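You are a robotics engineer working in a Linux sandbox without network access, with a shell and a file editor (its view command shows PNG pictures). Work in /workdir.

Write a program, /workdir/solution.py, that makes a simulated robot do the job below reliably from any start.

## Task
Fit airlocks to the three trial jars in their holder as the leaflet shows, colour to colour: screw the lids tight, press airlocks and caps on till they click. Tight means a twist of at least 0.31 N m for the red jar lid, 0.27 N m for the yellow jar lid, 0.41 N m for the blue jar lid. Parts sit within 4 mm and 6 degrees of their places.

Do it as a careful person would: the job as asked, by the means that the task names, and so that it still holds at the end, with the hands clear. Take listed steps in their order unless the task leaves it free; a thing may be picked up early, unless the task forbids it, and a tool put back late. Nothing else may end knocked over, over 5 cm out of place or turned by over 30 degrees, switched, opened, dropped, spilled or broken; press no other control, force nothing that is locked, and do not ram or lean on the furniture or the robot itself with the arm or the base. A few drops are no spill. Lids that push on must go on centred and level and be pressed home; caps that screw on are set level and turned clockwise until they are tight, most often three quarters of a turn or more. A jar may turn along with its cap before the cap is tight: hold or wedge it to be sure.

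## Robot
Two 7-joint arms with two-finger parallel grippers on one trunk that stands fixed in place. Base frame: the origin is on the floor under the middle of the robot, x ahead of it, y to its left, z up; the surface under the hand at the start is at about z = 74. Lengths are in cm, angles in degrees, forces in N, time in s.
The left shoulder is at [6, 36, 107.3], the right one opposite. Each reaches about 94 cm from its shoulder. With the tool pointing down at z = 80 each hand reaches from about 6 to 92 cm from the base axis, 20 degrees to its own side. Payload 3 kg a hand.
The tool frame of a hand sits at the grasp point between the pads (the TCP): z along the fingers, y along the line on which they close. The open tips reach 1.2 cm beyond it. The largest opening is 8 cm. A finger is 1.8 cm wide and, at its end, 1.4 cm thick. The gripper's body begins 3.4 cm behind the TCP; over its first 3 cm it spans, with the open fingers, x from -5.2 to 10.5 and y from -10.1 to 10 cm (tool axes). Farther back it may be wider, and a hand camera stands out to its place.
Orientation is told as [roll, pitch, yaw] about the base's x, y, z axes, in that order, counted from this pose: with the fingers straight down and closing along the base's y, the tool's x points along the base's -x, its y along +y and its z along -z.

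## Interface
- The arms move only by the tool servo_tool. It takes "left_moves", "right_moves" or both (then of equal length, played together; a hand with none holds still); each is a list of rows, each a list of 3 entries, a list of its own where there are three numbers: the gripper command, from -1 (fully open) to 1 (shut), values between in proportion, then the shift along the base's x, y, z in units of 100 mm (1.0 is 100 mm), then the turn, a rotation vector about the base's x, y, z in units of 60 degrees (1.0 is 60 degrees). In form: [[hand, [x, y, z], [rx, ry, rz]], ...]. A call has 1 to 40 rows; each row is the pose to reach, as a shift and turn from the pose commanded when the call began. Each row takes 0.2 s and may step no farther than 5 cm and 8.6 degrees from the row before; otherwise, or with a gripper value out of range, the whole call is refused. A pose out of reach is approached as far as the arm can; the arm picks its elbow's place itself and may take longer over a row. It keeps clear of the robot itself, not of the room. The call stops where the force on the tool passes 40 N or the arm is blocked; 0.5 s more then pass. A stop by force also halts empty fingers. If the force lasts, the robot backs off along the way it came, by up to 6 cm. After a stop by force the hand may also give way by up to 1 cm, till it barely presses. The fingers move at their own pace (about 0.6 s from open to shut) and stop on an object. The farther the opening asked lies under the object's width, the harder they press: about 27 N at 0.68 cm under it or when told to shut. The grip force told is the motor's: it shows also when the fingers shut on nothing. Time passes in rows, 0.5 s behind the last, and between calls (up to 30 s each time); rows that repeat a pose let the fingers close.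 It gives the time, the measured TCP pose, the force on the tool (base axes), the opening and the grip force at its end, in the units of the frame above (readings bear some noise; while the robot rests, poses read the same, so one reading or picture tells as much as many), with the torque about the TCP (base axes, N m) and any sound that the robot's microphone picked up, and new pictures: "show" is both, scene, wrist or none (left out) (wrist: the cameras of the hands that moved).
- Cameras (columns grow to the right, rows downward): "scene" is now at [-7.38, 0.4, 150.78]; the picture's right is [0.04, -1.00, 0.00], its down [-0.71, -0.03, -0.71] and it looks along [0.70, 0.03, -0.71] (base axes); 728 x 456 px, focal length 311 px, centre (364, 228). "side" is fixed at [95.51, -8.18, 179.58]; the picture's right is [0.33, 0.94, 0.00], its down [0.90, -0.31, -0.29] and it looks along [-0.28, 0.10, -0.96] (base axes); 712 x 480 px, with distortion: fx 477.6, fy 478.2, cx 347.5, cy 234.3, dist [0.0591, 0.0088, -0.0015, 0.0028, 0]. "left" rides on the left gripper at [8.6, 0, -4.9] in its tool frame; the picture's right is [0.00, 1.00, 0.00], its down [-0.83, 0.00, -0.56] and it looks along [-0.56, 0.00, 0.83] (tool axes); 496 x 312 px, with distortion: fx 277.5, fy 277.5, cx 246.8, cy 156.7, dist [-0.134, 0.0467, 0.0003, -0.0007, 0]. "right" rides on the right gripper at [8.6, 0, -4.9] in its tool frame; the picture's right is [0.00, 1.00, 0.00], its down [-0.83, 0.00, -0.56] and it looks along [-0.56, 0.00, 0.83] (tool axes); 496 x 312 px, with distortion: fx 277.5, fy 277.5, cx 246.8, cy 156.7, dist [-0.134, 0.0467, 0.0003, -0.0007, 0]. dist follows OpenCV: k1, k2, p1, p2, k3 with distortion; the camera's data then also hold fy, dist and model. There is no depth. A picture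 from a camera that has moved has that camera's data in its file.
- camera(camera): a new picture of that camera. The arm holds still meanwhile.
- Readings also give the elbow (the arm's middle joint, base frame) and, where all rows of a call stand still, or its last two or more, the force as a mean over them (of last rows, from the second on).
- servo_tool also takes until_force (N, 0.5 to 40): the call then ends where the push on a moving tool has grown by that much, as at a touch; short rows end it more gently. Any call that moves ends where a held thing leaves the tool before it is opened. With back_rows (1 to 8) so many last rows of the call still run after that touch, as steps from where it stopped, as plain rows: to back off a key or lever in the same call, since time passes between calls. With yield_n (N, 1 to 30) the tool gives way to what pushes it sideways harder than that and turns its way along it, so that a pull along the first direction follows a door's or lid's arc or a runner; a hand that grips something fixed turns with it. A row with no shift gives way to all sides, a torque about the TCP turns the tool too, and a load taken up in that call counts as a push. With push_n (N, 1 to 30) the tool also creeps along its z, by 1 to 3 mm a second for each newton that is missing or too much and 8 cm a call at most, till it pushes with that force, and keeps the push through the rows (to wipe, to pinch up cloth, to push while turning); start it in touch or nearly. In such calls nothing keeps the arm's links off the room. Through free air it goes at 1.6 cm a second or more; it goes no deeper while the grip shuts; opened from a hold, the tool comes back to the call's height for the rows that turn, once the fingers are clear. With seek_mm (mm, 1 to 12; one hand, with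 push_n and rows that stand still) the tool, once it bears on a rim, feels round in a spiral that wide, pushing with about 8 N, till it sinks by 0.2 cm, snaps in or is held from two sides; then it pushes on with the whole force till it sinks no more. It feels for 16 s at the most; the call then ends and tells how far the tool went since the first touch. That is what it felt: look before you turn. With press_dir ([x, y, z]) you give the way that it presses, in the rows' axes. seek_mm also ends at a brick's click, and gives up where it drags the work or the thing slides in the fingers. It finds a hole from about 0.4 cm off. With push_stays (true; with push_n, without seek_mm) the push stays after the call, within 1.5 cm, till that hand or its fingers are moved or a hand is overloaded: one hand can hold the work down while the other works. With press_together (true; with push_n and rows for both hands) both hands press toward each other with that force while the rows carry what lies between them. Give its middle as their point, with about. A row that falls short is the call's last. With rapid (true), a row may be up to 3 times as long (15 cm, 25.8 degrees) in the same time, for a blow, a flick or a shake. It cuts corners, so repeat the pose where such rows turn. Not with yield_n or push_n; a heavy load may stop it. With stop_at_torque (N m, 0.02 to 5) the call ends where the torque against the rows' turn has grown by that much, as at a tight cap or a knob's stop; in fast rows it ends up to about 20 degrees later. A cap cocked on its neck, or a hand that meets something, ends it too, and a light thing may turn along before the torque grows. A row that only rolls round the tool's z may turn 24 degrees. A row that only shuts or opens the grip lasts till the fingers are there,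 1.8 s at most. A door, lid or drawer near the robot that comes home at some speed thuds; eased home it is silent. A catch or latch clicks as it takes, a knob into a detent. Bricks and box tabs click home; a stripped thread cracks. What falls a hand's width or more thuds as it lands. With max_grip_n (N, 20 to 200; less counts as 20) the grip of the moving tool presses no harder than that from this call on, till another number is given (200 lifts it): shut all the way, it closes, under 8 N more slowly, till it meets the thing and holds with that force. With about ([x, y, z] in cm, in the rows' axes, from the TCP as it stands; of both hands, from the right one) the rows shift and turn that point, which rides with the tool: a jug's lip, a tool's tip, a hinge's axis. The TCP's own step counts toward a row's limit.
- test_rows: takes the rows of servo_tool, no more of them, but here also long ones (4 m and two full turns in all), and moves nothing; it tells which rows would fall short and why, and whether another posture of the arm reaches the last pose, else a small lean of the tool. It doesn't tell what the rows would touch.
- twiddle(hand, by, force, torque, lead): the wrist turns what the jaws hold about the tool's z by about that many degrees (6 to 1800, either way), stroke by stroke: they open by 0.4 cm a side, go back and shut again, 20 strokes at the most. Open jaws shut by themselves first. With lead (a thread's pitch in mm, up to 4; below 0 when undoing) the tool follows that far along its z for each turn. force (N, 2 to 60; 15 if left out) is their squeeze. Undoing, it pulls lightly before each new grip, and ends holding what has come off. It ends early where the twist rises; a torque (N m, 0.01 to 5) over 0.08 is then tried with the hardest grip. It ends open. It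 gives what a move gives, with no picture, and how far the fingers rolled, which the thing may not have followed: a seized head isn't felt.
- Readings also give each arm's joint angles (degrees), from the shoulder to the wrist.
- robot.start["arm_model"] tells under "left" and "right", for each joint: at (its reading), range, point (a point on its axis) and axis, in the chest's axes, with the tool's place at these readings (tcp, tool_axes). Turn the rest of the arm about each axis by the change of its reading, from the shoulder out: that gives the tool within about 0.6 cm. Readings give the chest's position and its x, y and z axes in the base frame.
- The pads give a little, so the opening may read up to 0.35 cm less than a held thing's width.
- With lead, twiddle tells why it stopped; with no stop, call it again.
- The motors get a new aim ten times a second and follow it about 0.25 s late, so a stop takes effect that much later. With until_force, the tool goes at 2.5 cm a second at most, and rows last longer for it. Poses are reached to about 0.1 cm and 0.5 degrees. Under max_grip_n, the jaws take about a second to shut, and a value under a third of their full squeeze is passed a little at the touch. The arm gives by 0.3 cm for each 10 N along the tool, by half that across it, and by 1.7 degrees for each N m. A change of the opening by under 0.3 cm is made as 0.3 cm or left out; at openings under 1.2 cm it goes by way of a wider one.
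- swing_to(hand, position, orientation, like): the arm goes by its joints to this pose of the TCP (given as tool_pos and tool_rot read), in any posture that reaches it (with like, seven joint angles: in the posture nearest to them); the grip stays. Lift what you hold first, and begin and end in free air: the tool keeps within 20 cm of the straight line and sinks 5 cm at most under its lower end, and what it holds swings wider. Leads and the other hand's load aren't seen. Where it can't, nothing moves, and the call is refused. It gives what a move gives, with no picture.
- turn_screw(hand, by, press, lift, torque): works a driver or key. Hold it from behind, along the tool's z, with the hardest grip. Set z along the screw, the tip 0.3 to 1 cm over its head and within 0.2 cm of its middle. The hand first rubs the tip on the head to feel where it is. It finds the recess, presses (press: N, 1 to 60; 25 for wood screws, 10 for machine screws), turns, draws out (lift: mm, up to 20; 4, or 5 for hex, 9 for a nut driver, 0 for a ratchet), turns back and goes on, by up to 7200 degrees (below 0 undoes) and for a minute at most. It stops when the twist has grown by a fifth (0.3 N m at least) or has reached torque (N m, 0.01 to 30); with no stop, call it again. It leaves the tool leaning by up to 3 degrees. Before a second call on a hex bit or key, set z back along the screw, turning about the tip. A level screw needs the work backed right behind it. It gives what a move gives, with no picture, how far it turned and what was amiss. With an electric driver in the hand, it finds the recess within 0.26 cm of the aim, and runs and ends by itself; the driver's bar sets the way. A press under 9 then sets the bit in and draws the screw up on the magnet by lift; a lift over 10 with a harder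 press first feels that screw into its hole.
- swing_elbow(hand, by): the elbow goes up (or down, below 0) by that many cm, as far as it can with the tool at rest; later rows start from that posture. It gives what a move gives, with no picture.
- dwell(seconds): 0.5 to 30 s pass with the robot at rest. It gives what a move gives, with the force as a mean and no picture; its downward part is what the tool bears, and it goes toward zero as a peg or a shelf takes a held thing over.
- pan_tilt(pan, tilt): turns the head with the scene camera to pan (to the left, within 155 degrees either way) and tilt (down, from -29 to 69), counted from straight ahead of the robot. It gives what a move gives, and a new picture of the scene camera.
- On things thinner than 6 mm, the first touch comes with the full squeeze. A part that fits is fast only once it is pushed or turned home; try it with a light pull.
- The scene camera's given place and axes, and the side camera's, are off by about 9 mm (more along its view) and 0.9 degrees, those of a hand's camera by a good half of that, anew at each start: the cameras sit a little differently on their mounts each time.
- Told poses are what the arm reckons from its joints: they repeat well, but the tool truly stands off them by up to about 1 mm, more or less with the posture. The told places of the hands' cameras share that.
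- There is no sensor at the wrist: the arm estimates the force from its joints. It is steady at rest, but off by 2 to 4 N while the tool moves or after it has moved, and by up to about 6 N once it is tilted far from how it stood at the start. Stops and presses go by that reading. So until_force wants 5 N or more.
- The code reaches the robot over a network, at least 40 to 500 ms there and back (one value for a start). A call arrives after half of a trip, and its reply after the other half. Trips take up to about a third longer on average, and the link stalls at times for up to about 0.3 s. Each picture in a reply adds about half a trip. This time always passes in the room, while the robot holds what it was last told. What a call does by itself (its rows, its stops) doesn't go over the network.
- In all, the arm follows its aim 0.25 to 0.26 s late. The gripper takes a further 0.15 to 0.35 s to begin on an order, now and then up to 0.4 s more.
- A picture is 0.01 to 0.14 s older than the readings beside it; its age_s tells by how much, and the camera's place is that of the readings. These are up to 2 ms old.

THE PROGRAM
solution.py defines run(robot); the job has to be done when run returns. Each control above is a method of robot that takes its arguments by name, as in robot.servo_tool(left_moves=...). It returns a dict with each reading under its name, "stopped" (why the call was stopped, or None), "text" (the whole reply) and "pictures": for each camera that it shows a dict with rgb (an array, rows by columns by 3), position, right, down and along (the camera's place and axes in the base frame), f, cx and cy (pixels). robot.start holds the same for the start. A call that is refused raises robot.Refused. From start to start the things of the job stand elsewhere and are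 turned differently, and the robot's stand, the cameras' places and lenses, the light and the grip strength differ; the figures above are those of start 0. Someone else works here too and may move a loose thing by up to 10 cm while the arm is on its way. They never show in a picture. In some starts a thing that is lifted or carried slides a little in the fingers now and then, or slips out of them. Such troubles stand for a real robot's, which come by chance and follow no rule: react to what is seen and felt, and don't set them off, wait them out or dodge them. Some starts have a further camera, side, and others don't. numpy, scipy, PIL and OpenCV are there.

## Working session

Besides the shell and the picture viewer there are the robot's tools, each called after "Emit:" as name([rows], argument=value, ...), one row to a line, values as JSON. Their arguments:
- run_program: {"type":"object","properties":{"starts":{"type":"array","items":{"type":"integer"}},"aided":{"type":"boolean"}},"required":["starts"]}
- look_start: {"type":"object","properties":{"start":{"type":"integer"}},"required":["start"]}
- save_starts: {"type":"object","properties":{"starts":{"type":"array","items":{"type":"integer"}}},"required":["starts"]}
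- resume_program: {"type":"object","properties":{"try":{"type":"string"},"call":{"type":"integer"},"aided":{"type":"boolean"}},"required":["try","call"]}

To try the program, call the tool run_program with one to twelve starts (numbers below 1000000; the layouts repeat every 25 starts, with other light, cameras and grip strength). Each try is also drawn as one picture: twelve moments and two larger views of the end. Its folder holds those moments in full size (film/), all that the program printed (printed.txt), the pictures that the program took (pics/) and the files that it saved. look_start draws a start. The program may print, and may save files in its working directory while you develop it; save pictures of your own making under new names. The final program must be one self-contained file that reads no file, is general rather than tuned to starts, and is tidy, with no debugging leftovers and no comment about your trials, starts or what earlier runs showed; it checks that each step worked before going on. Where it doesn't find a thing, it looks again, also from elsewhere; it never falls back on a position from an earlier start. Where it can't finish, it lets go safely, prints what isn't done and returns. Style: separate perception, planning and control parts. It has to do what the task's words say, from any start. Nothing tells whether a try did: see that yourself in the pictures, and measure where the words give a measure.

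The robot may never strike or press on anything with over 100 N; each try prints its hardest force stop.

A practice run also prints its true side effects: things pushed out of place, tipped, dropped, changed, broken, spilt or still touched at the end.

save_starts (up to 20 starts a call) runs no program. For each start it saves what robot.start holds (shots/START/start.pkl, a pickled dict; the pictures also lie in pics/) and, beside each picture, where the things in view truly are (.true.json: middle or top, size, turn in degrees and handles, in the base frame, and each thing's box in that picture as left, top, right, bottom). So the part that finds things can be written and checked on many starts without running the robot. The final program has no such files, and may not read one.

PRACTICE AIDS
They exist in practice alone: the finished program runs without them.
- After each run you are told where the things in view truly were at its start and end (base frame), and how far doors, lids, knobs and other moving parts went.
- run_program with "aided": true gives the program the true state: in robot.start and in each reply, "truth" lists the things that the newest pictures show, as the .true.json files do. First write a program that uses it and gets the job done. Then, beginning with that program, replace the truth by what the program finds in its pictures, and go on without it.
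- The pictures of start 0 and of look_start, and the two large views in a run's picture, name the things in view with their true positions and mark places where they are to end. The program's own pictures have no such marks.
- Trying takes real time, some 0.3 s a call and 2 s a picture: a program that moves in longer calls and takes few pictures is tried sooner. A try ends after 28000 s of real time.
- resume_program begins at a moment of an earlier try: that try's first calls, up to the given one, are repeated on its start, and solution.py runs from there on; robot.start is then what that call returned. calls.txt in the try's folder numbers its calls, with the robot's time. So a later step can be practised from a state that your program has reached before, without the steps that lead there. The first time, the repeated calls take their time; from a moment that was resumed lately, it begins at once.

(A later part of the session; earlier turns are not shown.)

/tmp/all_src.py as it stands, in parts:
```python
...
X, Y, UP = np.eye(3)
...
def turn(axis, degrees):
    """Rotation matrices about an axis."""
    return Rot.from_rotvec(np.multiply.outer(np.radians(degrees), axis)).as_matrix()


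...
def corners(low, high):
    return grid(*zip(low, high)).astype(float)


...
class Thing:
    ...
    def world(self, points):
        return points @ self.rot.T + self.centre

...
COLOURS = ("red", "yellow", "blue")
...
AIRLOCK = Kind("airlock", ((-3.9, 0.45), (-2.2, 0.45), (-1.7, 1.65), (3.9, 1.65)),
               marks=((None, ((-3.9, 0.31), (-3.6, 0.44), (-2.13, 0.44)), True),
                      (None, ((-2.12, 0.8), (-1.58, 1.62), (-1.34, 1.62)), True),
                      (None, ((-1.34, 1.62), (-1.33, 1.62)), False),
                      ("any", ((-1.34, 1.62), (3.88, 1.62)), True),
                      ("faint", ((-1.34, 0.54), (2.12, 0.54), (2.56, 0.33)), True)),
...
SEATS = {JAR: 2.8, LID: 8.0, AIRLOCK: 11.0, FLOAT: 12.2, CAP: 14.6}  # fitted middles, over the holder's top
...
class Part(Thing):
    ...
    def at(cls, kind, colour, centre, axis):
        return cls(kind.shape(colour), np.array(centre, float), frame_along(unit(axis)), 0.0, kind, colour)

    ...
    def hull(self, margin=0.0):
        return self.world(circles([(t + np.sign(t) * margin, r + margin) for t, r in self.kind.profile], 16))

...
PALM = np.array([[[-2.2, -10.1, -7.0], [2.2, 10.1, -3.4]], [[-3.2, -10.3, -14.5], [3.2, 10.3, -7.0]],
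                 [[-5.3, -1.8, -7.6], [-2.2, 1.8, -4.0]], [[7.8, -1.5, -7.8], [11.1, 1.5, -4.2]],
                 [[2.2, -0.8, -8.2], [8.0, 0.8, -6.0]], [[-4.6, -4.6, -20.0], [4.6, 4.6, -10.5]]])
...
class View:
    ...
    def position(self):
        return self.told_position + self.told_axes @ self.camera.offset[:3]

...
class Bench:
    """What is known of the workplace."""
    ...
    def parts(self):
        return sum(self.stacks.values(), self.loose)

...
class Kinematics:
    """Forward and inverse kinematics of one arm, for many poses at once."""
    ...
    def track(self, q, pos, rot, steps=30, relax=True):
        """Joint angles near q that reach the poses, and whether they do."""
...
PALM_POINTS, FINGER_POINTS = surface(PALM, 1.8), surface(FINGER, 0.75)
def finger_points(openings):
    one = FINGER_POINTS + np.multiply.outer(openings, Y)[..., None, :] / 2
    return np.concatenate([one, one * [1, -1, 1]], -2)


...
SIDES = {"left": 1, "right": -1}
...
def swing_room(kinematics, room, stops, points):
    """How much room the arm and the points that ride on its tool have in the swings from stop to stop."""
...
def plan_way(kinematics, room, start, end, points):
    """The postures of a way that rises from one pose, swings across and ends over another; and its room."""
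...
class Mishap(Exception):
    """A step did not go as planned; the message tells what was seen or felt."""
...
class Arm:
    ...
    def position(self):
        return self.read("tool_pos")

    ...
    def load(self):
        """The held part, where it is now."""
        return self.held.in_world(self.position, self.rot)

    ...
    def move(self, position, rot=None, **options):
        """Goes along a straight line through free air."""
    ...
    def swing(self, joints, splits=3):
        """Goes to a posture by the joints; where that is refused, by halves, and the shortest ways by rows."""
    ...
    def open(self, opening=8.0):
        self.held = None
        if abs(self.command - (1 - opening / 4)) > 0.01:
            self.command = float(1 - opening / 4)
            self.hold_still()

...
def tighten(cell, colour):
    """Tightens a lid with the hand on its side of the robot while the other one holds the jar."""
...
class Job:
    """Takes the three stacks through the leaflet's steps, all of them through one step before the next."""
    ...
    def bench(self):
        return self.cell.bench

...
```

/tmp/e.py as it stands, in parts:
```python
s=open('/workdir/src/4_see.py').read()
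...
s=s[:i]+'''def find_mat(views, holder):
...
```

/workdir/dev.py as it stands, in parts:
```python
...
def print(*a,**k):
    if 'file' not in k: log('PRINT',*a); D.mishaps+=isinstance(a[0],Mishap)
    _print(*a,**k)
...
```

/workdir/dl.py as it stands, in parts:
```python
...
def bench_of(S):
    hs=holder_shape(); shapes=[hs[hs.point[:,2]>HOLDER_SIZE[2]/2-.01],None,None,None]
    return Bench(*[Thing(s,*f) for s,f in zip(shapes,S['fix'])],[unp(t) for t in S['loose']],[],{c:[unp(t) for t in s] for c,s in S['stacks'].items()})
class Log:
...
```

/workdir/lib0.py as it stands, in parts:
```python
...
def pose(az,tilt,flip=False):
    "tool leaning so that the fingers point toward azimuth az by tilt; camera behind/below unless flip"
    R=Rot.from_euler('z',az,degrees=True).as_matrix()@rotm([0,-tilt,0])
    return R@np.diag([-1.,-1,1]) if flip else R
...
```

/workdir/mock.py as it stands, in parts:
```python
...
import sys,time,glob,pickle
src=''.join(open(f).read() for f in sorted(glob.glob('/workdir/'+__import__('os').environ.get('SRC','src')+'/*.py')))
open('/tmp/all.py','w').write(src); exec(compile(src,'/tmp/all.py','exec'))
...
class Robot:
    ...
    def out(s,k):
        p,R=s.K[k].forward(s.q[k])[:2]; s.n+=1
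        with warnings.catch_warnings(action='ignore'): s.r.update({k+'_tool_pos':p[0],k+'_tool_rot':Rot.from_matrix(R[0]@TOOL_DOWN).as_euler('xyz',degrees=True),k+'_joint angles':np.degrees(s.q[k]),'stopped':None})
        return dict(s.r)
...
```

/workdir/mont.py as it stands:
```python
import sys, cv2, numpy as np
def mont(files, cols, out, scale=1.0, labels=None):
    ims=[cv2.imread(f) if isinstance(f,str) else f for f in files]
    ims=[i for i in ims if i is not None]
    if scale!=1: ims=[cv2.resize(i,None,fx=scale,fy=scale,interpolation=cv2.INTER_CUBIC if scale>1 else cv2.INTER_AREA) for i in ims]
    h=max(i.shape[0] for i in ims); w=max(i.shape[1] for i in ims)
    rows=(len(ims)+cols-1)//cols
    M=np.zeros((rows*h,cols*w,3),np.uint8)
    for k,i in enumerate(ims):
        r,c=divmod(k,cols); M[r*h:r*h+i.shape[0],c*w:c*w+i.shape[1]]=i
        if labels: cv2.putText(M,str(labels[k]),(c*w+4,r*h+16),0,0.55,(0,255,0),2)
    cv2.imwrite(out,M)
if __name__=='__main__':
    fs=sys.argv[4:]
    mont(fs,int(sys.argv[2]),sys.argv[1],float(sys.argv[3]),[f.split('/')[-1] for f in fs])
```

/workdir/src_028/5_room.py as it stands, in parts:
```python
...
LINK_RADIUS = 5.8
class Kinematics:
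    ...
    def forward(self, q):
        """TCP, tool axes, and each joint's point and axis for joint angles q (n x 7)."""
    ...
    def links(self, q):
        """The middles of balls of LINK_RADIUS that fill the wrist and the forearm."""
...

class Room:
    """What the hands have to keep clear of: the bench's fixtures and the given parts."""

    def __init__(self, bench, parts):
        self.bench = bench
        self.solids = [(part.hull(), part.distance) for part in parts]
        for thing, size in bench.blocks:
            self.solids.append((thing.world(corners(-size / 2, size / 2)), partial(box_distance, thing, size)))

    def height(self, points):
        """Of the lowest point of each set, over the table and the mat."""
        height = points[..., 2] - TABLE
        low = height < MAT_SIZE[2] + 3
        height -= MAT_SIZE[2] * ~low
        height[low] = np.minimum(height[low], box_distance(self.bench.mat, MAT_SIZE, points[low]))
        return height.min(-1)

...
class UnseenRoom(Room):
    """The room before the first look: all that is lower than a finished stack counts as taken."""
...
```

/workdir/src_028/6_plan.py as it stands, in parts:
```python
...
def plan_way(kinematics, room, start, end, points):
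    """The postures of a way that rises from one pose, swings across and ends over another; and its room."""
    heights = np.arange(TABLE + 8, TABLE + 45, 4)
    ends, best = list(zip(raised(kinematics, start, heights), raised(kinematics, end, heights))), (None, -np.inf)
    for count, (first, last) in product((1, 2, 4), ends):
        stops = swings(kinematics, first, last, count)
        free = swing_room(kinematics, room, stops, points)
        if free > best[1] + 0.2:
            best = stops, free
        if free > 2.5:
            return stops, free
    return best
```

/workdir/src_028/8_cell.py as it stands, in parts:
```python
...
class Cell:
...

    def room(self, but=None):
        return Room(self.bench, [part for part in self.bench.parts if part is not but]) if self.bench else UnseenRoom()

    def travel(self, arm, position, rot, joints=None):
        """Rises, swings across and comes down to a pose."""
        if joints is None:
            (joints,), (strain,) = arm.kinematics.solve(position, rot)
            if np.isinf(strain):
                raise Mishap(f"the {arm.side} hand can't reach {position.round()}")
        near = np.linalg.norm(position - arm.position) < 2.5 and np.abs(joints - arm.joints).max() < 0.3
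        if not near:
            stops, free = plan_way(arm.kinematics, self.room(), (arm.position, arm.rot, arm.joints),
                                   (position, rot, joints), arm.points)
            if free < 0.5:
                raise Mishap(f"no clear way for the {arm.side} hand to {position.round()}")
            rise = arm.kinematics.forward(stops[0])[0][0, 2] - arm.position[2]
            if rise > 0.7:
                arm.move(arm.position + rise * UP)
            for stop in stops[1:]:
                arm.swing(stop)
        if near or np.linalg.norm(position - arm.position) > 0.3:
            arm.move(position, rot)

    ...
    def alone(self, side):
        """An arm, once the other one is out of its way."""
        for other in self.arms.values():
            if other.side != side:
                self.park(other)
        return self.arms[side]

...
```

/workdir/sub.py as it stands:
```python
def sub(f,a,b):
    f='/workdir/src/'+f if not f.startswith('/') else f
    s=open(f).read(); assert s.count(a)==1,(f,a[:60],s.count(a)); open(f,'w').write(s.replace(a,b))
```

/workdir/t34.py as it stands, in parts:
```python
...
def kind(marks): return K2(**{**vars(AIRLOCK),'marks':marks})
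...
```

```bash
cd /workdir; export OMP_NUM_THREADS=1 OPENBLAS_NUM_THREADS=1
cat > /tmp/e1.py <<'EOF'
import sys; sys.path.insert(0,'/workdir')
from sub import sub
sub('5_room.py','''class Room:
    """What the hands have to keep clear of: the bench's fixtures and the given parts."""

    def __init__(self, bench, parts):
        self.bench = bench
        self.solids = [(part.hull(), part.distance) for part in parts]
        for thing, size in bench.blocks:
            self.solids.append((thing.world(corners(-size / 2, size / 2)), partial(box_distance, thing, size)))
''','''def link_distance(middle, points):
    return np.linalg.norm(points - middle, axis=-1) - LINK_RADIUS


class Room:
    """What a hand has to keep clear of: the bench's fixtures, the given parts and arms (kinematics, joints)."""

    def __init__(self, bench, parts, arms=()):
        self.bench, blocks = bench, list(bench.blocks)
        self.solids = [(part.hull(), part.distance) for part in parts]
        for kinematics, joints in arms:
            (position,), (rot,) = kinematics.forward(joints)[:2]
            blocks += [(Thing(None, position + rot @ (low + high) / 2, rot), high - low) for low, high in PALM]
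            self.solids += [(corners(middle - LINK_RADIUS, middle + LINK_RADIUS), partial(link_distance, middle))
                            for middle in kinematics.links(joints)[0]]
        for thing, size in blocks:
            self.solids.append((thing.world(corners(-size / 2, size / 2)), partial(box_distance, thing, size)))
''')
sub('8_cell.py','''    def room(self, but=None):
        return Room(self.bench, [part for part in self.bench.parts if part is not but]) if self.bench else UnseenRoom()

''','''    def room(self, but=None, arms=()):
        if not self.bench:
            return UnseenRoom()
        return Room(self.bench, [part for part in self.bench.parts if part is not but], arms)

    def swing_over(self, arm, end):
        """Rises and swings to over a pose. The way is planned anew wherever the arm takes another posture."""
        room = self.room(arms=[(other.kinematics, other.joints) for other in self.arms.values() if other is not arm])
        for _ in range(4):
            stops, free = plan_way(arm.kinematics, room, (arm.position, arm.rot, arm.joints), end, arm.points)
            if free < 0.5:
                break
            rise = arm.kinematics.forward(stops[0])[0][0, 2] - arm.position[2]
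            if rise > 0.7:
                arm.move(arm.position + rise * UP)
            for here, there in pairwise(stops):
                if np.abs(arm.joints - here).max() > 0.25:
                    break
                arm.swing(there)
            else:
                return
        raise Mishap(f"no clear way for the {arm.side} hand to {end[0].round()}")

''')
sub('8_cell.py','''            stops, free = plan_way(arm.kinematics, self.room(), (arm.position, arm.rot, arm.joints),
                                   (position, rot, joints), arm.points)
            if free < 0.5:
                raise Mishap(f"no clear way for the {arm.side} hand to {position.round()}")
            rise = arm.kinematics.forward(stops[0])[0][0, 2] - arm.position[2]
            if rise > 0.7:
                arm.move(arm.position + rise * UP)
            for stop in stops[1:]:
                arm.swing(stop)
''','''            self.swing_over(arm, (position, rot, joints))
''')
EOF
python3 /tmp/e1.py
cat > t53.py <<'EOF'
"""ways in tighten with the other arm as an obstacle, on logged states"""
import sys,glob
from mock import *
import dl
def go(run):
    L=dl.Log(run); i=int(run.split('start')[1])%25
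    S=[s for s in L.states if all(len(x)==2 for x in s['stacks'].values()) and not s['tight']]
    if not S: return
    S=S[0]; R=Robot(0); 
    for k in SIDES: R.q[k]=np.radians(S['reading'][k+'_joint angles']); R.out(k)
    J=Job(R); J.cell.link.reading=dict(R.r); B=dl.bench_of(S)
    K={k.name:k for k in SEATS}
    cv=lambda p:Part(None,p.centre,p.rot,1,K[p.kind.name],p.colour)
    J.cell.bench=Bench(B.holder,B.mat,B.rack,B.leaflet,[cv(p) for p in B.loose],[],{c:[cv(p) for p in s] for c,s in B.stacks.items()})
    o=[]; import mock; pw=mock.plan_way
    def w(kin,room,a,b,pts):
        r=pw(kin,room,a,b,pts); old=pw(kin,J.cell.room(),a,b,pts)
        o.append(f"{'LR'[kin.bulge>0]}{r[1]:.1f}/{0 if r[0] is None else len(r[0])-1}"+(f"(old {swing_room(kin,room,old[0],pts):.1f})" if swing_room(kin,room,old[0],pts)<r[1]-.1 else '')); return r
    mock.plan_way=w
    try:
        for c in COLOURS: o.append(c[0].upper()+':'); tighten(J.cell,c)
        o.append('P:'); J.cell.alone('left'); J.cell.alone('right')
    except Mishap as e: o.append(str(e))
    mock.plan_way=pw
    print(run,B.holder.centre[:2],' '.join(o),R.notes,flush=True)
for run in sys.argv[1:]: go(run)
EOF
python3 t53.py $(cd runs; ls -d 028_* 027_*)
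```

```text
027_start225 [64.05  6.01] R: L3.0/1 R3.0/2 Y: L3.0/1 R3.0/1 B: L3.0/1 R3.0/1 L3.0/4(old -0.9) P: R3.0/1 L3.0/1 []
027_start226 [64.13 11.05] R: L3.0/1 R3.0/2 Y: L3.0/1 R3.0/1 B: L3.0/1 R3.0/1 P: R3.0/4(old -1.3) L3.0/1 []
027_start227 [64.01  0.93] R: L3.0/1 R3.0/2 Y: L3.0/1 R3.0/1 B: L3.0/2 R3.0/1 L3.0/4(old 1.4) P: R3.0/1 L3.0/2 []
027_start228 [58.94  5.96] R: L3.0/1 R3.0/2 Y: L3.0/1 R3.0/1 B: L3.0/1 R3.0/1 L3.0/4(old -1.7) P: R3.0/1 L3.0/1 []
027_start229 [59.04  0.94] R: L3.0/1 R3.0/2 Y: L3.0/1 R3.0/1 B: L3.0/1 R3.0/1 L3.0/4(old -3.5) P: R3.0/1 L3.0/1 []
027_start230 [59.06 -3.96] R: R3.0/1 L3.0/1 R3.0/2(old 0.2) Y: L3.0/1 R3.0/1 L3.0/4(old -1.7) B: R3.0/1 L3.0/1 P: R3.0/1 L3.0/2 []
027_start231 [64.03  0.97] R: L3.0/1 R3.0/2 Y: L3.0/1 R3.0/1 B: L3.0/1 R3.0/1 L3.0/4(old 1.3) P: R3.0/1 L3.0/2 []
027_start232 [58.95  5.97] R: L3.0/2 R3.0/2 Y: L3.0/1 R3.0/1 B: L3.0/1 R3.0/1 L3.0/4(old -1.6) P: R3.0/1 L3.0/1 []
027_start233 [59.04  1.02] R: L3.0/1 R3.0/2 Y: L3.0/1 R3.0/1 B: L3.0/1 R3.0/1 L3.0/4(old 0.5) P: R3.0/1 L3.0/2 []
027_start234 [59.01 -4.06] R: L3.0/1 R2.9/2(old 0.2) Y: L3.0/1 R3.0/1 L3.0/4(old -1.7) B: R3.0/1 L3.0/1 P: R3.0/1 L3.0/2 []
028_start235 [59.    6.04] R: L2.7/1 R3.0/2 Y: L3.0/1 R3.0/1 B: L3.0/1 R3.0/1 L3.0/4(old -1.6) P: R3.0/1 L3.0/1 []
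028_start237 [59.03 -9.08] R: R3.0/1 L3.0/1 R2.9/2(old 2.1) Y: L3.0/1 R3.0/1 L3.0/4(old 0.5) B: R3.0/1 L3.0/1 P: R3.0/1 L3.0/2 []
028_start238 [64.02 -9.15] R: R3.0/1 L3.0/1 R2.7/1 Y: L3.0/2 R3.0/1 L3.0/4(old 1.3) B: R3.0/1 L3.0/1 P: R3.0/1 L3.0/2 []
028_start239 [64.07  0.91] R: L3.0/1 R3.0/2 Y: L3.0/1 R3.0/1 B: L3.0/1 R3.0/1 L3.0/4(old 1.3) P: R3.0/1 L3.0/2 []
028_start240 [64.04  1.01] R: L3.0/1 R3.0/2 Y: L3.0/1 R3.0/1 B: L3.0/1 R3.0/1 L3.0/4(old 1.3) P: R3.0/1 L3.0/2 []
028_start241 [58.98 -3.99] R: L3.0/1 R2.9/2(old 0.2) Y: L3.0/1 R3.0/1 L3.0/4(old -1.7) B: R3.0/1 L3.0/1 P: R3.0/1 L3.0/2 []
028_start242 [59.05  0.95] R: L3.0/1 R3.0/2 Y: L3.0/1 R3.0/1 B: L3.0/1 R3.0/1 L3.0/4(old 0.5) P: R3.0/1 L3.0/2 []
028_start243 [59.01  6.01] R: L3.0/2 R3.0/2 Y: L3.0/1 R3.0/1 B: L3.0/1 R3.0/1 L3.0/4(old -1.6) P: R3.0/1 L3.0/1 []
028_start244 [59.06  6.03] R: L3.0/1 R3.0/2 Y: L3.0/1 R3.0/1 B: L3.0/1 R3.0/1 L3.0/4(old -1.6) P: R3.0/1 L3.0/1 []
028_start250 [63.89  6.05] R: L3.0/1 R3.0/2 Y: L3.0/1 R3.0/1 B: L3.0/1 R3.0/1 L3.0/4(old -0.9) P: R3.0/1 L3.0/1 []
```

```bash
cd /workdir; export OMP_NUM_THREADS=1 OPENBLAS_NUM_THREADS=1
sed -n 196,201p runs/028_start250/dev.txt | cut -c1-400; grep -n "" runs/028_start250/calls.txt | sed -n 398,410p | cut -c1-260
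cat > t54.py <<'EOF'
from dl import *
L=Log('028_start250'); S=[s for s in L.states if s['n']<=392][-1]; B=bench_of(S)
st=pickle.load(open('shots/0/start.pkl','rb')); K=Kinematics(st,'left')
q=np.radians([-111.1, 43.6, 134.2, 143.7, -38.4, 65.7, -134.4]); (p,),(R,)=K.forward(q)[:2]; print(p,np.degrees(K.low),np.degrees(K.high))
a=[x for x in B.loose if x.kind is AIRLOCK and x.colour=='yellow'][0]; B.loose.remove(a)
held=Part.at(AIRLOCK,'yellow',[0,0,0],UP); 
e=np.radians([96,24,-69,121,-128,29,-199]); (pe,),(Re,)=K.forward(e)[:2]; print(pe)
pts=np.vstack([PALM_POINTS,finger_points(3.1),held.hull()@turn(Y,90).T])
stops,free=plan_way(K,Room(B,B.parts),(p,R,q),(pe-6*UP,Re,K.track(e[None],pe-6*UP,Re,10,False)[0][0]),pts); print(free); print(np.degrees(stops) if stops is not None else None, K.forward(stops)[0] if stops is not None else None)
print(K.forward(q)[2][0])
EOF
python3 t54.py
```

```text
[393 811s w1455]  way 0.1s free 3.0 n2
[399 823s w1469]  rest v68 yellow airlock r0.80 at [48.65 25.34 75.65] t90.0 moved [-0.22  0.28  0.  ] 0
[401 826s w1472]   feel 10 short 0.05 [46.2  25.32 75.65] F [ 1.8 -1.1  0. ] None
[402 828s w1474]   shut 3.12/3.30 F35.9
[404 832s w1484] REFUSED swing_to was refused: it found no way there; nothing moved {'position': array([ 65.,   6., 106.]), 'like': array([  96.,   24.,  -69.,  121., -128.,   29., -199.])} left [-111.1, 43.6, 134.2, 143.7, -38.4, 65.7, -134.4] [46.21, 25.34, 110.03] [35.98, -55.99, 107.95]
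[406 838s w1496] stopped swing_to stopped (left hand): the force on the tool passed its limit at 55 N (the readings are from after the stop); the commanded pose is now the measured one
398:398 822.1 s servo_tool
399:399 823.1 s servo_tool
400:400 824.4 s servo_tool
401:401 826.3 s servo_tool
402:402 827.7 s servo_tool
403:403 828.8 s servo_tool
404:404 832.1 s servo_tool
405:405 836.2 s swing_to
406:406 837.6 s swing_to
407:407 838.8 s servo_tool
408:408 839.7 s servo_tool
409:409 842.2 s servo_tool
410:410 844.4 s swing_to
[ 46.21  25.38 110.01] [-164.  -99. -164.    6. -164.  -33. -209.] [164.  99. 164. 174. 164. 179. 119.]
[ 64.87   6.39 106.33]
-inf
None None
[[  5.99  36.01 107.29]
 [  5.99  36.01 107.29]
 [ -1.87  56.35 130.17]
 [  5.15  54.59 134.13]
 [ 36.62  31.57 129.39]
 [ 36.62  31.57 129.39]
 [ 44.54  25.36 119.87]]
```

```bash
cd /workdir; grep -h -E "REFUSED|posture differs" runs/02[3-8]*/dev.txt | sed -E 's/swing_to was refused: //; s/nothing moved//; s/array//g; s/ +/ /g' | cut -c1-250; grep -c -E "REFUSED" runs/02[3-8]*/dev.txt | grep -v ":0"
```

```text
[90 198s w353] REFUSED it found no way there; {'position': ([ 53., -17., 102.]), 'like': ([44., 46., -0., 56., 14., 93., 43.])} left [-17.7, 45.5, 19.9, 66.5, -16.0, 50.8, -178.2] [87.63, 42.52, 101.98] [36.0, -55.95, 108.05]
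[375 728s w1343] REFUSED it found no way there; {'position': ([ 65., 1., 102.]), 'like': ([ 8., 44., 9., 79., 68., 93., -124.])} right [9.0, 17.9, -3.5, 102.7, 13.4, 59.3, 87.2] [36.01, 55.98, 107.94] [69.23, -26.68, 102.01]
[366 670s w1305] REFUSED it found no way there; {'position': ([ 56., -15., 98.]), 'like': ([-24., 1., 47., 138., -65., 26., -36.])} right [-74.7, -25.0, 65.1, 144.8, -117.8, -28.0, -56.1] [35.98, 55.98, 107.98] [47.84, -31.58, 98.01]
[368 674s w1313] REFUSED it found no way there; {'position': ([65., 1., 98.]), 'like': ([ 14., 51., 6., 63., 48., 97., -123.])} right [-89.1, -44.6, 100.4, 110.9, -142.7, -32.4, 64.0] [35.95, 55.98, 108.01] [56.48, -15.34, 97.92]
[483 903s w1667] REFUSED it found no way there; {'position': ([ 56., -18., 98.]), 'like': ([-24., -2., 46., 140., -60., 29., -44.])} right [-67.5, -28.9, 64.6, 145.9, -117.4, -28.9, -51.5] [36.0, 56.02, 108.01] [46.42, -27.09, 98.07]
[485 907s w1676] REFUSED it found no way there; {'position': ([65., -9., 98.]), 'like': ([ 8., 45., 4., 73., 45., 101., -131.])} right [-91.2, -39.6, 107.1, 110.0, -163.7, -32.6, 78.6] [36.01, 56.01, 108.01] [55.5, -17.93, 98.11]
[344 721s w1478] REFUSED it found no way there; {'position': ([ 60., -4., 114.]), 'like': ([ 5., 46., 11., 65., 67., 125., -115.])} right [11.6, 53.8, -2.4, 32.1, 9.7, 92.5, 13.0] [35.99, 56.04, 107.99] [81.57, -18.72, 109.98]
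[84 178s w339] REFUSED it found no way there; {'position': ([65., 1., 98.]), 'like': ([ 19., 59., 5., 43., 28., 111., -133.])} left [-21.2, 54.2, 3.8, 53.6, 39.4, 88.7, 55.4] [79.95, 47.08, 98.03] [36.03, -56.0, 108.03]
[281 509s w1034] REFUSED it found no way there; {'position': ([ 65., -8., 114.]), 'like': ([ 14., 50., 11., 55., 68., 101., -107.])} left [27.5, 52.7, 1.1, 40.1, -13.2, 86.9, -129.0] [76.81, 3.36, 106.05] [36.0, -56.03, 108.02]
[325 600s w1198] REFUSED it found no way there; {'position': ([62., 27., 98.]), 'like': ([ 53., 51., -14., 65., 51., 47., 99.])} right [10.8, 48.5, -0.5, 58.6, 0.4, 73.4, -161.1] [35.96, 56.04, 108.0] [81.6, -21.93, 97.93]
[276 548s w1085] REFUSED it found no way there; {'position': ([55., -4., 90.]), 'like': ([ 68., 32., -16., 124., -121., 70., -16.])} left [-12.9, -36.1, -18.8, 149.8, -12.1, 65.2, -23.4] [36.01, 56.03, 108.05] [64.95, -3.6, 93.06]
[363 692s w1337] REFUSED it found no way there; {'position': ([ 48., 25., 106.]), 'like': ([ 65., 29., -18., 86., 41., 57., 106.])} right [-3.9, 52.5, 17.9, 57.1, -16.3, 32.4, -177.7] [36.0, 56.0, 107.99] [94.2, -25.57, 106.02]
[408 777s w1448] REFUSED it found no way there; {'position': ([ 64., 6., 106.]), 'like': ([ 92., 24., -59., 124., -120., 48., -203.])} left [-20.3, -28.5, 34.4, 137.8, 9.5, 68.7, -170.6] [45.78, 24.91, 110.0] [36.0, -55.98, 107.98]
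[295 530s w1155] swing posture differs [-22. -1. 45. 139. -59. 32. -46.] [-9.2, -0.9, 32.5, 139.2, -59.7, 32.1, -45.9]
[288 548s w1033] REFUSED it found no way there; {'position': ([ 60., -4., 102.]), 'like': ([ 104., 28., -75., 124., -118., 18., -203.])} right [-8.2, 43.1, 0.0, 59.5, 0.4, 97.3, 0.6] [36.03, 55.95, 107.98] [73.47, -45.57, 101.97]
[288 548s w1034] REFUSED it found no way there; {'position': ([ 79., -27., 106.]), 'like': ([ 48., 36., -37., 92., -59., 58., -101.])} right [-8.2, 43.1, 0.0, 59.5, 0.4, 97.3, 0.6] [36.03, 55.95, 107.98] [73.47, -45.57, 101.97]
[290 553s w1047] REFUSED it found no way there; {'position': ([ 60., -4., 102.]), 'like': ([ 104., 28., -75., 124., -118., 18., -203.])} right [47.1, 35.2, -36.0, 91.9, -59.7, 58.3, -101.0] [36.02, 55.97, 107.98] [78.57, -27.37, 106.44]
[363 664s w1256] REFUSED it found no way there; {'position': ([ 65., -19., 106.]), 'like': ([ -7., 47., 7., 73., 64., 122., -125.])} right [-2.9, 59.5, -1.3, 39.0, 0.9, 81.4, -7.1] [36.0, 56.03, 107.97] [85.3, -40.76, 98.01]
[351 667s w1469] REFUSED it found no way there; {'position': ([ 48., 20., 106.]), 'like': ([50., 23., -4., 92., 35., 60., 90.])} right [-19.3, 54.7, 39.7, 60.0, -36.6, 38.7, -179.7] [36.0, 55.99, 108.0] [93.03, -29.83, 105.97]
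[351 667s w1470] REFUSED it found no way there; {'position': ([ 74., 4., 102.]), 'like': ([ 16., 39., 18., 76., -1., 50., -45.])} right [-19.3, 54.7, 39.7, 60.0, -36.6, 38.7, -179.7] [36.0, 55.99, 108.0] [93.03, -29.83, 105.97]
[370 704s w1532] REFUSED it found no way there; {'position': ([ 65., 1., 106.]), 'like': ([ 99., 39., -72., 112., -113., 20., -202.])} right [49.3, 20.1, 7.4, 88.8, -11.6, 66.2, -119.4] [35.99, 55.99, 107.99] [46.58, 18.96, 109.95]
[371 707s w1539] REFUSED it found no way there; {'position': ([ 65., 1., 106.]), 'like': ([ 99., 39., -72., 112., -113., 20., -202.])} right [71.7, 29.0, -29.3, 100.0, -63.8, 44.2, -159.9] [36.01, 55.99, 107.99] [62.57, 9.46, 103.09]
[391 742s w1606] REFUSED it found no way there; {'position': ([ 65., -9., 106.]), 'like': ([ -1., 48., 9., 72., 68., 114., -122.])} right [6.1, 62.2, 2.8, 34.7, 4.9, 81.8, 9.5] [36.0, 55.99, 107.99] [85.27, -23.62, 98.03]
[183 428s w710] REFUSED it found no way there; {'position': ([60., -9., 91.]), 'like': ([ 39., 36., 0., 91., -0., 53., 105.])} left [-38.8, 16.1, 57.9, 135.9, 124.5, -22.9, 85.8] [50.27, 31.55, 89.98] [36.02, -55.99, 108.01]
[183 428s w712] REFUSED it found no way there; {'position': ([67., 5., 95.]), 'like': ([ 0., 26., 29., 113., 62., 15., 95.])} left [-38.8, 16.1, 57.9, 135.9, 124.5, -22.9, 85.8] [50.27, 31.55, 89.98] [36.02, -55.99, 108.01]
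[428 823s w1434] REFUSED it found no way there; {'position': ([ 60., 1., 102.]), 'like': ([ 10., 45., 9., 77., 60., 105., -127.])} right [13.5, 10.2, -6.7, 113.6, 13.5, 56.3, 86.3] [35.99, 56.03, 108.01] [64.46, -26.13, 101.99]
[270 496s w1072] REFUSED it found no way there; {'position': ([57., 28., 94.]), 'like': ([ 54., 52., -10., 63., 33., 55., 91.])} right [-22.1, 24.2, 29.2, 110.4, -10.1, 45.9, -179.0] [36.02, 56.03, 108.01] [68.75, -29.43, 94.0]
[330 596s w1061] REFUSED it found no way there; {'position': ([ 59., 1., 102.]), 'like': ([ 101., 27., -63., 124., -116., 36., -204.])} right [60.2, 16.6, -28.5, 113.4, -49.3, 56.8, -58.5] [36.02, 56.0, 108.0] [62.87, -11.74, 101.98]
[362 654s w1199] REFUSED it found no way there; {'position': ([ 48., 25., 106.]), 'like': ([ 65., 29., -18., 86., 41., 57., 106.])} right [-6.5, 53.4, 22.8, 56.7, -23.1, 33.4, -174.2] [35.99, 56.01, 107.99] [94.18, -25.56, 106.06]
[362 654s w1200] REFUSED it found no way there; {'position': ([ 75., 7., 103.]), 'like': ([ 29., 41., 3., 71., 9., 45., -34.])} right [-6.5, 53.4, 22.8, 56.7, -23.1, 33.4, -174.2] [35.99, 56.01, 107.99] [94.18, -25.56, 106.06]
[364 659s w1209] REFUSED it found no way there; {'position': ([ 48., 25., 106.]), 'like': ([ 65., 29., -18., 86., 41., 57., 106.])} right [28.6, 41.4, 3.3, 70.9, 8.3, 45.4, -34.0] [35.96, 56.01, 107.99] [75.32, 7.39, 102.95]
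[307 546s w1048] REFUSED it found no way there; {'position': ([ 56., -18., 98.]), 'like': ([-22., -1., 45., 139., -58., 32., -47.])} right [-67.2, -27.4, 64.2, 145.5, -119.1, -27.8, -50.0] [36.01, 56.0, 108.01] [46.59, -27.55, 98.0]
[307 546s w1048] REFUSED it found no way there; {'position': ([ 56., -20., 103.]), 'like': ([-45., -14., 55., 142., -89., 2., -48.])} right [-67.2, -27.4, 64.2, 145.5, -119.1, -27.8, -50.0] [36.01, 56.0, 108.01] [46.59, -27.55, 98.0]
[347 630s w1221] REFUSED it found no way there; {'position': ([ 48., 20., 106.]), 'like': ([51., 23., -4., 93., 34., 60., 91.])} right [-19.5, 54.2, 39.5, 60.7, -37.1, 38.3, -178.9] [35.98, 56.01, 108.03] [92.92, -30.0, 106.02]
[347 630s w1222] REFUSED it found no way there; {'position': ([ 74., 4., 102.]), 'like': ([ 16., 39., 18., 77., -2., 49., -44.])} right [-19.5, 54.2, 39.5, 60.7, -37.1, 38.3, -178.9] [35.98, 56.01, 108.03] [92.92, -30.0, 106.02]
[368 669s w1286] REFUSED it found no way there; {'position': ([ 65., 1., 106.]), 'like': ([ 99., 39., -72., 112., -112., 20., -203.])} right [34.7, 17.1, 24.1, 83.0, -15.5, 76.1, -122.6] [35.97, 56.01, 108.03] [46.62, 16.93, 118.02]
[369 671s w1292] REFUSED it found no way there; {'position': ([ 65., 1., 106.]), 'like': ([ 99., 39., -72., 112., -112., 20., -203.])} right [65.3, 27.8, -21.9, 97.2, -64.7, 48.8, -162.2] [35.98, 56.0, 108.03] [63.34, 9.41, 104.85]
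[389 706s w1356] REFUSED it found no way there; {'position': ([ 66., -9., 106.]), 'like': ([ -1., 48., 9., 71., 67., 115., -122.])} right [5.7, 61.7, 3.2, 35.6, 4.9, 81.5, 9.5] [35.96, 56.02, 108.03] [85.18, -23.86, 98.01]
[293 505s w971] REFUSED it found no way there; {'position': ([ 60., -8., 118.]), 'like': ([ 1., 26., 7., 85., 66., 112., -118.])} right [18.9, 9.2, -6.5, 91.6, 11.1, 77.9, 99.6] [36.01, 55.99, 108.0] [65.54, -19.03, 117.96]
[320 555s w1071] REFUSED it found no way there; {'position': ([59., 1., 98.]), 'like': ([ 90., 32., -46., 122., -110., 55., -202.])} right [60.6, 21.9, -27.6, 109.8, -48.3, 65.8, -55.4] [36.0, 55.98, 108.0] [62.28, -12.62, 100.06]
[311 548s w1081] REFUSED it found no way there; {'position': ([ 65., 1., 102.]), 'like': ([ 33., 24., 0., 95., -7., 53., -143.])} right [32.6, 62.4, -22.4, 37.4, 29.1, 79.6, 107.7] [36.02, 55.96, 107.97] [78.62, -0.15, 97.91]
[311 548s w1082] REFUSED it found no way there; {'position': ([ 75., -2., 100.]), 'like': ([ 33., 43., -11., 66., 11., 66., -18.])} right [32.6, 62.4, -22.4, 37.4, 29.1, 79.6, 107.7] [36.02, 55.96, 107.97] [78.62, -0.15, 97.91]
[236 508s w924] REFUSED it found no way there; {'position': ([55., -4., 94.]), 'like': ([ 69., 27., -17., 126., -120., 68., -20.])} left [-12.6, -36.2, -19.2, 149.9, -12.4, 65.1, -23.0] [36.01, 56.01, 107.99] [64.54, -4.1, 93.08]
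[237 511s w928] REFUSED it found no way there; {'position': ([55., -4., 94.]), 'like': ([ 69., 27., -17., 126., -120., 68., -20.])} left [25.0, -4.6, -14.9, 138.0, -66.2, 66.4, -21.5] [54.6, 41.52, 102.91] [64.55, -4.14, 93.08]
[285 599s w1103] REFUSED it found no way there; {'position': ([ 65., -14., 98.]), 'like': ([ -2., 44., 5., 84., 61., 103., -133.])} right [12.5, 54.8, -0.2, 45.6, 5.0, 91.3, 59.9] [36.07, 55.97, 108.0] [78.18, -18.3, 97.98]
[290 604s w1084] REFUSED it found no way there; {'position': ([55., -4., 90.]), 'like': ([ 68., 32., -16., 124., -121., 70., -16.])} left [-12.6, -36.1, -19.1, 149.8, -12.3, 65.3, -23.1] [36.0, 56.0, 108.02] [64.96, -3.6, 93.13]
[345 708s w1316] REFUSED it found no way there; {'position': ([ 48., 25., 106.]), 'like': ([ 65., 29., -18., 86., 41., 57., 106.])} right [-5.6, 53.6, 21.4, 56.0, -20.7, 33.2, -175.7] [36.08, 55.97, 107.97] [94.34, -25.45, 106.05]
[345 708s w1318] REFUSED it found no way there; {'position': ([ 75., 8., 103.]), 'like': ([ 30., 41., 2., 71., 10., 45., -35.])} right [-5.6, 53.6, 21.4, 56.0, -20.7, 33.2, -175.7] [36.08, 55.97, 107.97] [94.34, -25.45, 106.05]
[347 714s w1334] REFUSED it found no way there; {'position': ([ 48., 25., 106.]), 'like': ([ 65., 29., -18., 86., 41., 57., 106.])} right [29.6, 41.4, 1.9, 70.9, 9.9, 45.1, -35.0] [36.07, 55.98, 107.97] [75.36, 7.51, 103.08]
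[89 188s w314] REFUSED it found no way there; {'position': ([ 53., -17., 102.]), 'like': ([44., 45., -0., 57., 14., 93., 43.])} left [-19.2, 45.6, 21.9, 67.2, -17.4, 49.8, -177.6] [87.69, 42.56, 101.97] [36.01, -55.99, 107.97]
[268 510s w953] swing posture differs [ 22. 68. 9. 26. 49. 105. -103.] [16.7, 67.9, 27.6, 28.1, 32.9, 102.0, -100.9]
[365 696s w1320] REFUSED it found no way there; {'position': ([ 65., 1., 102.]), 'like': ([ 10., 58., 9., 55., 61., 110., -119.])} right [9.6, 17.9, -4.2, 102.6, 13.3, 59.7, 87.4] [36.0, 56.01, 107.98] [69.17, -26.84, 101.98]
[322 595s w1108] REFUSED it found no way there; {'position': ([ 56., -18., 98.]), 'like': ([-22., -1., 46., 139., -60., 32., -44.])} right [-66.9, -28.9, 64.6, 146.0, -117.9, -28.3, -50.3] [36.03, 55.99, 108.02] [46.35, -27.0, 97.94]
[322 595s w1109] REFUSED it found no way there; {'position': ([ 56., -20., 103.]), 'like': ([-44., -15., 55., 143., -89., 2., -47.])} right [-66.9, -28.9, 64.6, 146.0, -117.9, -28.3, -50.3] [36.03, 55.99, 108.02] [46.35, -27.0, 97.94]
[309 570s w1140] REFUSED it found no way there; {'position': ([59., 28., 98.]), 'like': ([ 53., 50., -1., 61., -13., 51., -120.])} right [19.3, 23.1, -4.6, 103.4, 27.3, 47.3, 98.5] [35.99, 55.96, 108.03] [69.99, -14.65, 98.03]
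[202 364s w658] REFUSED it found no way there; {'position': ([50., -4., 90.]), 'like': ([ 71., 29., -13., 130., -117., 74., -16.])} left [-12.7, -36.0, -19.1, 149.7, -12.2, 65.2, -23.0] [36.04, 56.03, 107.98] [60.04, -4.08, 93.15]
[420 744s w1436] REFUSED it found no way there; {'position': ([60., -4., 98.]), 'like': ([ 31., 19., 0., 107., -0., 54., -21.])} right [134.5, -11.4, -141.6, 144.0, -15.2, 27.9, 110.9] [36.03, 56.02, 108.02] [52.27, -40.08, 86.05]
[420 744s w1438] REFUSED it found no way there; {'position': ([ 63., -25., 104.]), 'like': ([ 83., 4., -71., 126., -8., 41., 45.])} right [134.5, -11.4, -141.6, 144.0, -15.2, 27.9, 110.9] [36.03, 56.02, 108.02] [52.27, -40.08, 86.05]
[421 746s w1444] REFUSED it found no way there; {'position': ([ 63., -25., 104.]), 'like': ([ 83., 4., -71., 126., -8., 41., 45.])} right [106.0, -4.9, -103.6, 134.5, -13.5, 34.9, 79.2] [36.02, 56.02, 108.02] [59.72, -34.14, 98.07]
[397 898s w1736] REFUSED it found no way there; {'position': ([ 60., 16., 118.]), 'like': ([ -3., 41., 8., 68., 65., 135., -116.])} left [46.7, 53.9, 6.0, 25.4, -5.2, 100.8, -130.5] [56.15, -20.23, 113.93] [35.99, -55.98, 107.99]
[305 556s w1095] REFUSED it found no way there; {'position': ([57., 28., 98.]), 'like': ([ 54., 50., -11., 61., 33., 58., 93.])} right [-21.7, 20.1, 28.9, 109.4, -6.8, 49.8, -181.0] [36.0, 56.02, 107.99] [68.67, -29.48, 98.02]
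[263 464s w1013] REFUSED it found no way there; {'position': ([ 36., 56., 108.]), 'like': ([-12., -36., -19., 150., -12., 65., -23.])} left [68.4, 28.6, -10.6, 130.4, -117.6, 74.9, -16.3] [49.89, -3.64, 89.99] [59.95, -3.61, 93.16]
[352 635s w1315] REFUSED it found no way there; {'position': ([ 61., -4., 114.]), 'like': ([ 5., 46., 11., 65., 67., 125., -115.])} right [11.9, 52.8, -2.7, 34.0, 9.5, 91.6, 12.9] [36.0, 55.98, 107.97] [81.5, -18.62, 109.99]
[352 635s w1316] REFUSED it found no way there; {'position': ([ 70., -9., 107.]), 'like': ([ 8., 50., 4., 49., 38., 108., -51.])} right [11.9, 52.8, -2.7, 34.0, 9.5, 91.6, 12.9] [36.0, 55.98, 107.97] [81.5, -18.62, 109.99]
[483 880s w1734] swing posture differs [ 21. 11. -0. 119. 0. 50. 73.] [42.0, 22.1, 0.0, 101.5, -1.9, 56.4, 47.7]
[156 295s w493] swing posture differs [ 31. 32. 0. 93. 0. 55. 105.] [16.9, 25.7, -0.8, 102.8, 1.1, 51.6, -43.0]
[382 706s w1282] REFUSED it found no way there; {'position': ([ 65., -19., 106.]), 'like': ([ -6., 54., 6., 61., 61., 130., -123.])} right [-3.9, 60.9, 0.9, 36.3, -1.2, 83.1, -6.8] [35.94, 56.01, 108.02] [85.28, -41.02, 98.07]
[400 828s w1541] REFUSED it found no way there; {'position': ([ 48., 20., 106.]), 'like': ([48., 24., -3., 91., 38., 64., 90.])} right [-17.7, 56.7, 39.3, 53.8, -26.4, 45.5, -184.3] [36.0, 56.05, 108.03] [93.0, -29.95, 105.99]
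[400 828s w1542] REFUSED it found no way there; {'position': ([ 74., 4., 103.]), 'like': ([ 15., 41., 18., 72., 6., 55., -47.])} right [-17.7, 56.7, 39.3, 53.8, -26.4, 45.5, -184.3] [36.0, 56.05, 108.03] [93.0, -29.95, 105.99]
[417 869s w1607] REFUSED it found no way there; {'position': ([ 65., 1., 106.]), 'like': ([ 99., 39., -72., 111., -112., 19., -203.])} right [50.8, 22.3, 6.4, 85.5, -12.2, 67.7, -115.8] [35.99, 56.05, 108.04] [46.83, 19.98, 109.99]
[418 872s w1617] REFUSED it found no way there; {'position': ([ 65., 1., 106.]), 'like': ([ 99., 39., -72., 111., -112., 19., -203.])} right [72.2, 30.0, -29.5, 98.2, -63.9, 44.7, -158.5] [36.0, 56.05, 108.03] [62.73, 10.46, 103.7]
[85 157s w270] REFUSED it found no way there; {'position': ([65., 1., 98.]), 'like': ([ 19., 58., 5., 44., 28., 110., -133.])} left [-21.7, 54.5, 4.7, 53.4, 39.1, 88.8, 55.3] [79.92, 47.01, 98.02] [36.02, -56.01, 107.99]
[282 472s w948] REFUSED it found no way there; {'position': ([ 65., -9., 114.]), 'like': ([ 15., 50., 10., 55., 69., 101., -107.])} left [25.8, 48.8, 0.5, 42.2, -8.4, 82.6, -130.3] [78.01, 3.82, 110.06] [35.97, -55.98, 107.97]
[324 551s w1109] REFUSED it found no way there; {'position': ([62., 27., 98.]), 'like': ([ 53., 50., -13., 65., 51., 46., 99.])} right [9.7, 48.0, 1.7, 59.3, -1.7, 72.7, -160.2] [36.01, 56.0, 108.01] [81.61, -21.9, 98.01]
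[324 551s w1110] REFUSED it found no way there; {'position': ([75., 6., 97.]), 'like': ([ 31., 49., -6., 62., 25., 60., -31.])} right [9.7, 48.0, 1.7, 59.3, -1.7, 72.7, -160.2] [36.01, 56.0, 108.01] [81.61, -21.9, 98.01]
[326 555s w1118] REFUSED it found no way there; {'position': ([62., 27., 98.]), 'like': ([ 53., 50., -13., 65., 51., 46., 99.])} right [30.2, 49.0, -3.7, 62.5, 22.8, 59.1, -30.3] [36.0, 56.01, 108.01] [75.01, 5.63, 97.23]
[346 590s w1169] REFUSED it found no way there; {'position': ([ 65., 10., 118.]), 'like': ([ 91., 39., -62., 82., -13., 53., 71.])} right [54.3, 56.6, 6.2, 31.8, -39.7, 71.0, -117.8] [36.0, 56.01, 108.02] [60.72, 29.36, 114.01]
[218 394s w839] swing posture differs [ 71. 29. -13. 130. -117. 74. -16.] [53.5, 9.0, -8.8, 137.4, -103.4, 60.9, -10.3]
[240 464s w884] REFUSED it found no way there; {'position': ([ 60., 10., 114.]), 'like': ([ 15., 47., 13., 60., 65., 104., -109.])} right [18.9, 48.9, -35.2, 45.7, 36.8, 97.5, 97.8] [36.01, 56.02, 108.0] [79.47, -27.84, 110.02]
[385 790s w1419] REFUSED it found no way there; {'position': ([ 48., 25., 102.]), 'like': ([55., 28., -5., 94., 47., 45., 97.])} right [-6.5, 56.1, 22.2, 57.7, -23.7, 30.0, -173.8] [35.97, 55.94, 107.98] [94.36, -25.57, 102.02]
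[385 790s w1420] REFUSED it found no way there; {'position': ([ 75., 8., 100.]), 'like': ([ 24., 42., 9., 76., 12., 37., -39.])} right [-6.5, 56.1, 22.2, 57.7, -23.7, 30.0, -173.8] [35.97, 55.94, 107.98] [94.36, -25.57, 102.02]
[404 832s w1484] REFUSED it found no way there; {'position': ([ 65., 6., 106.]), 'like': ([ 96., 24., -69., 121., -128., 29., -199.])} left [-111.1, 43.6, 134.2, 143.7, -38.4, 65.7, -134.4] [46.21, 25.34, 110.03] [35.98, -55.99, 107.95]
[406 838s w1496] swing posture differs [ 96. 24. -69. 121. -128. 29. -199.] [-3.1, 31.7, 28.7, 132.3, -80.5, 44.4, -173.9]
[546 1160s w1922] REFUSED it found no way there; {'position': ([ 65., 6., 102.]), 'like': ([ 91., 30., -67., 117., -124., 15., -199.])} left [10.4, 5.4, 9.6, 119.0, -56.8, 39.7, -195.8] [67.42, 19.51, 107.99] [35.98, -56.02, 108.05]
runs/023_start126/dev.txt:2
runs/023_start127/dev.txt:4
runs/023_start135/dev.txt:1
runs/023_start165/dev.txt:3
runs/023_start175/dev.txt:3
runs/025_start134/dev.txt:3
runs/025_start138/dev.txt:1
runs/025_start139/dev.txt:5
runs/025_start142/dev.txt:2
runs/025_start145/dev.txt:1
runs/025_start158/dev.txt:1
runs/026_start145/dev.txt:1
runs/026_start200/dev.txt:3
runs/026_start206/dev.txt:2
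runs/026_start214/dev.txt:5
runs/026_start220/dev.txt:2
runs/026_start222/dev.txt:2
runs/026_start223/dev.txt:3
runs/027_start225/dev.txt:4
runs/027_start226/dev.txt:2
runs/027_start227/dev.txt:2
runs/027_start229/dev.txt:1
runs/027_start230/dev.txt:4
runs/027_start232/dev.txt:1
runs/027_start233/dev.txt:1
runs/028_start235/dev.txt:3
runs/028_start238/dev.txt:1
runs/028_start239/dev.txt:4
runs/028_start240/dev.txt:6
runs/028_start242/dev.txt:1
runs/028_start250/dev.txt:4
```

```bash
cd /workdir; export OMP_NUM_THREADS=1 OPENBLAS_NUM_THREADS=1
cat > t54.py <<'EOF'
"""ways from odd postures"""
from dl import *
import time
L=Log('028_start250'); S=[s for s in L.states if s['n']<=392][-1]; B=bench_of(S)
st=pickle.load(open('shots/0/start.pkl','rb')); KK={s:Kinematics(st,s) for s in SIDES}
a=[x for x in B.loose if x.kind is AIRLOCK and x.colour=='yellow'][0]; B.loose.remove(a)
held=Part.at(AIRLOCK,'yellow',[0,0,2.4],UP); pts=np.vstack([PALM_POINTS,finger_points(3.1),held.hull()])
odd=[('right',[-74.7,-25.0,65.1,144.8,-117.8,-28.0,-56.1]),('right',[-89.1,-44.6,100.4,110.9,-142.7,-32.4,64.0]),('left',[-38.8,16.1,57.9,135.9,124.5,-22.9,85.8]),
 ('right',[134.5,-11.4,-141.6,144.0,-15.2,27.9,110.9]),('left',[-111.1,43.6,134.2,143.7,-38.4,65.7,-134.4]),('left',[-150,30,150,145,10,60,40]),('right',[150,35,-155,148,0,65,-20]),('left',[150,-20,-150,100,0,55,-100]),('right',[20,20,0,120,160,-30,100])]
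ends=[[14,51,6,63,48,97,-123],[39,36,0,91,0,53,105],[31,19,0,107,0,54,-21],[96,24,-69,121,-128,29,-199],[-12,-36,-19,150,-12,65,-23]]
room=Room(B,B.parts)
def pose(K,q):
    (p,),(R,)=K.forward(q)[:2]; return p,R,q
for side,q in odd:
    K=KK[side]; o=[]; q=np.radians(q)
    for e in ends:
        t=time.time(); stops,free=plan_way(K,room,pose(K,q),pose(K,np.radians(e)),pts)
        o.append(f'{free:.1f}/{0 if stops is None else len(stops)-1} ({time.time()-t:.1f}s)')
    print(side,pose(K,q)[0].round(),*o)
EOF
python3 t54.py
```

```text
right [ 48. -32.  98.] 3.0/2 (0.1s) 3.0/2 (0.1s) 2.6/2 (0.1s) 3.0/1 (0.0s) 3.0/2 (0.0s)
right [ 57. -15.  98.] 3.0/4 (0.2s) -inf/0 (0.2s) 3.0/2 (0.1s) 3.0/4 (0.1s) 3.0/2 (0.0s)
left [50. 32. 90.] 2.7/4 (0.3s) 3.0/4 (0.3s) 3.0/1 (0.1s) 2.3/4 (0.4s) 3.0/2 (0.0s)
right [ 52. -40.  86.] 3.0/4 (0.2s) 2.9/2 (0.1s) 2.7/2 (0.1s) 3.0/1 (0.0s) 3.0/1 (0.0s)
left [ 46.  25. 110.] 3.0/2 (0.2s) 2.6/2 (0.1s) 3.0/2 (0.0s) -inf/0 (0.1s) -inf/0 (0.1s)
left [ 46.  31. 109.] 3.0/1 (0.1s) 3.0/2 (0.2s) 3.0/2 (0.0s) -inf/0 (0.1s) -inf/0 (0.1s)
right [ 42. -42. 108.] 3.0/4 (0.2s) 2.6/2 (0.1s) 2.6/2 (0.1s) 3.0/1 (0.0s) -inf/0 (0.1s)
left [ 73.  37. 105.] 3.0/4 (0.2s) 3.0/2 (0.1s) 3.0/2 (0.1s) 3.0/2 (0.1s) 3.0/1 (0.0s)
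right [ 51. -26.  89.] 2.7/2 (0.1s) 3.0/2 (0.1s) 2.6/1 (0.0s) 2.5/4 (0.4s) 3.0/2 (0.0s)
```

```bash
cd /workdir; export OMP_NUM_THREADS=1 OPENBLAS_NUM_THREADS=1
rm -rf src_x; cp -r src src_x; sed -i 's/product((1, 2, 4), ends)/product((1, 2, 4, 8), ends)/' src_x/6_plan.py; SRC=src_x python3 t54.py
```

```text
right [ 48. -32.  98.] 3.0/2 (0.1s) 3.0/2 (0.1s) 2.6/2 (0.1s) 3.0/1 (0.0s) 3.0/2 (0.0s)
right [ 57. -15.  98.] 3.0/4 (0.2s) 3.0/8 (0.4s) 3.0/2 (0.1s) 3.0/4 (0.1s) 3.0/2 (0.0s)
left [50. 32. 90.] 2.7/4 (0.4s) 3.0/4 (0.3s) 3.0/1 (0.1s) 2.7/8 (0.6s) 3.0/2 (0.0s)
right [ 52. -40.  86.] 3.0/4 (0.2s) 2.9/2 (0.1s) 2.7/2 (0.1s) 3.0/1 (0.0s) 3.0/1 (0.0s)
left [ 46.  25. 110.] 3.0/2 (0.2s) 2.6/2 (0.1s) 3.0/2 (0.0s) -inf/0 (0.2s) -inf/0 (0.2s)
left [ 46.  31. 109.] 3.0/1 (0.1s) 3.0/2 (0.2s) 3.0/2 (0.0s) 3.0/8 (0.2s) -inf/0 (0.2s)
right [ 42. -42. 108.] 3.0/4 (0.2s) 2.6/2 (0.1s) 2.6/2 (0.1s) 3.0/1 (0.0s) -inf/0 (0.2s)
left [ 73.  37. 105.] 3.0/4 (0.2s) 3.0/2 (0.1s) 3.0/2 (0.1s) 3.0/2 (0.1s) 3.0/1 (0.0s)
right [ 51. -26.  89.] 2.7/2 (0.1s) 3.0/2 (0.1s) 2.6/1 (0.0s) 3.0/8 (0.5s) 3.0/2 (0.0s)
```

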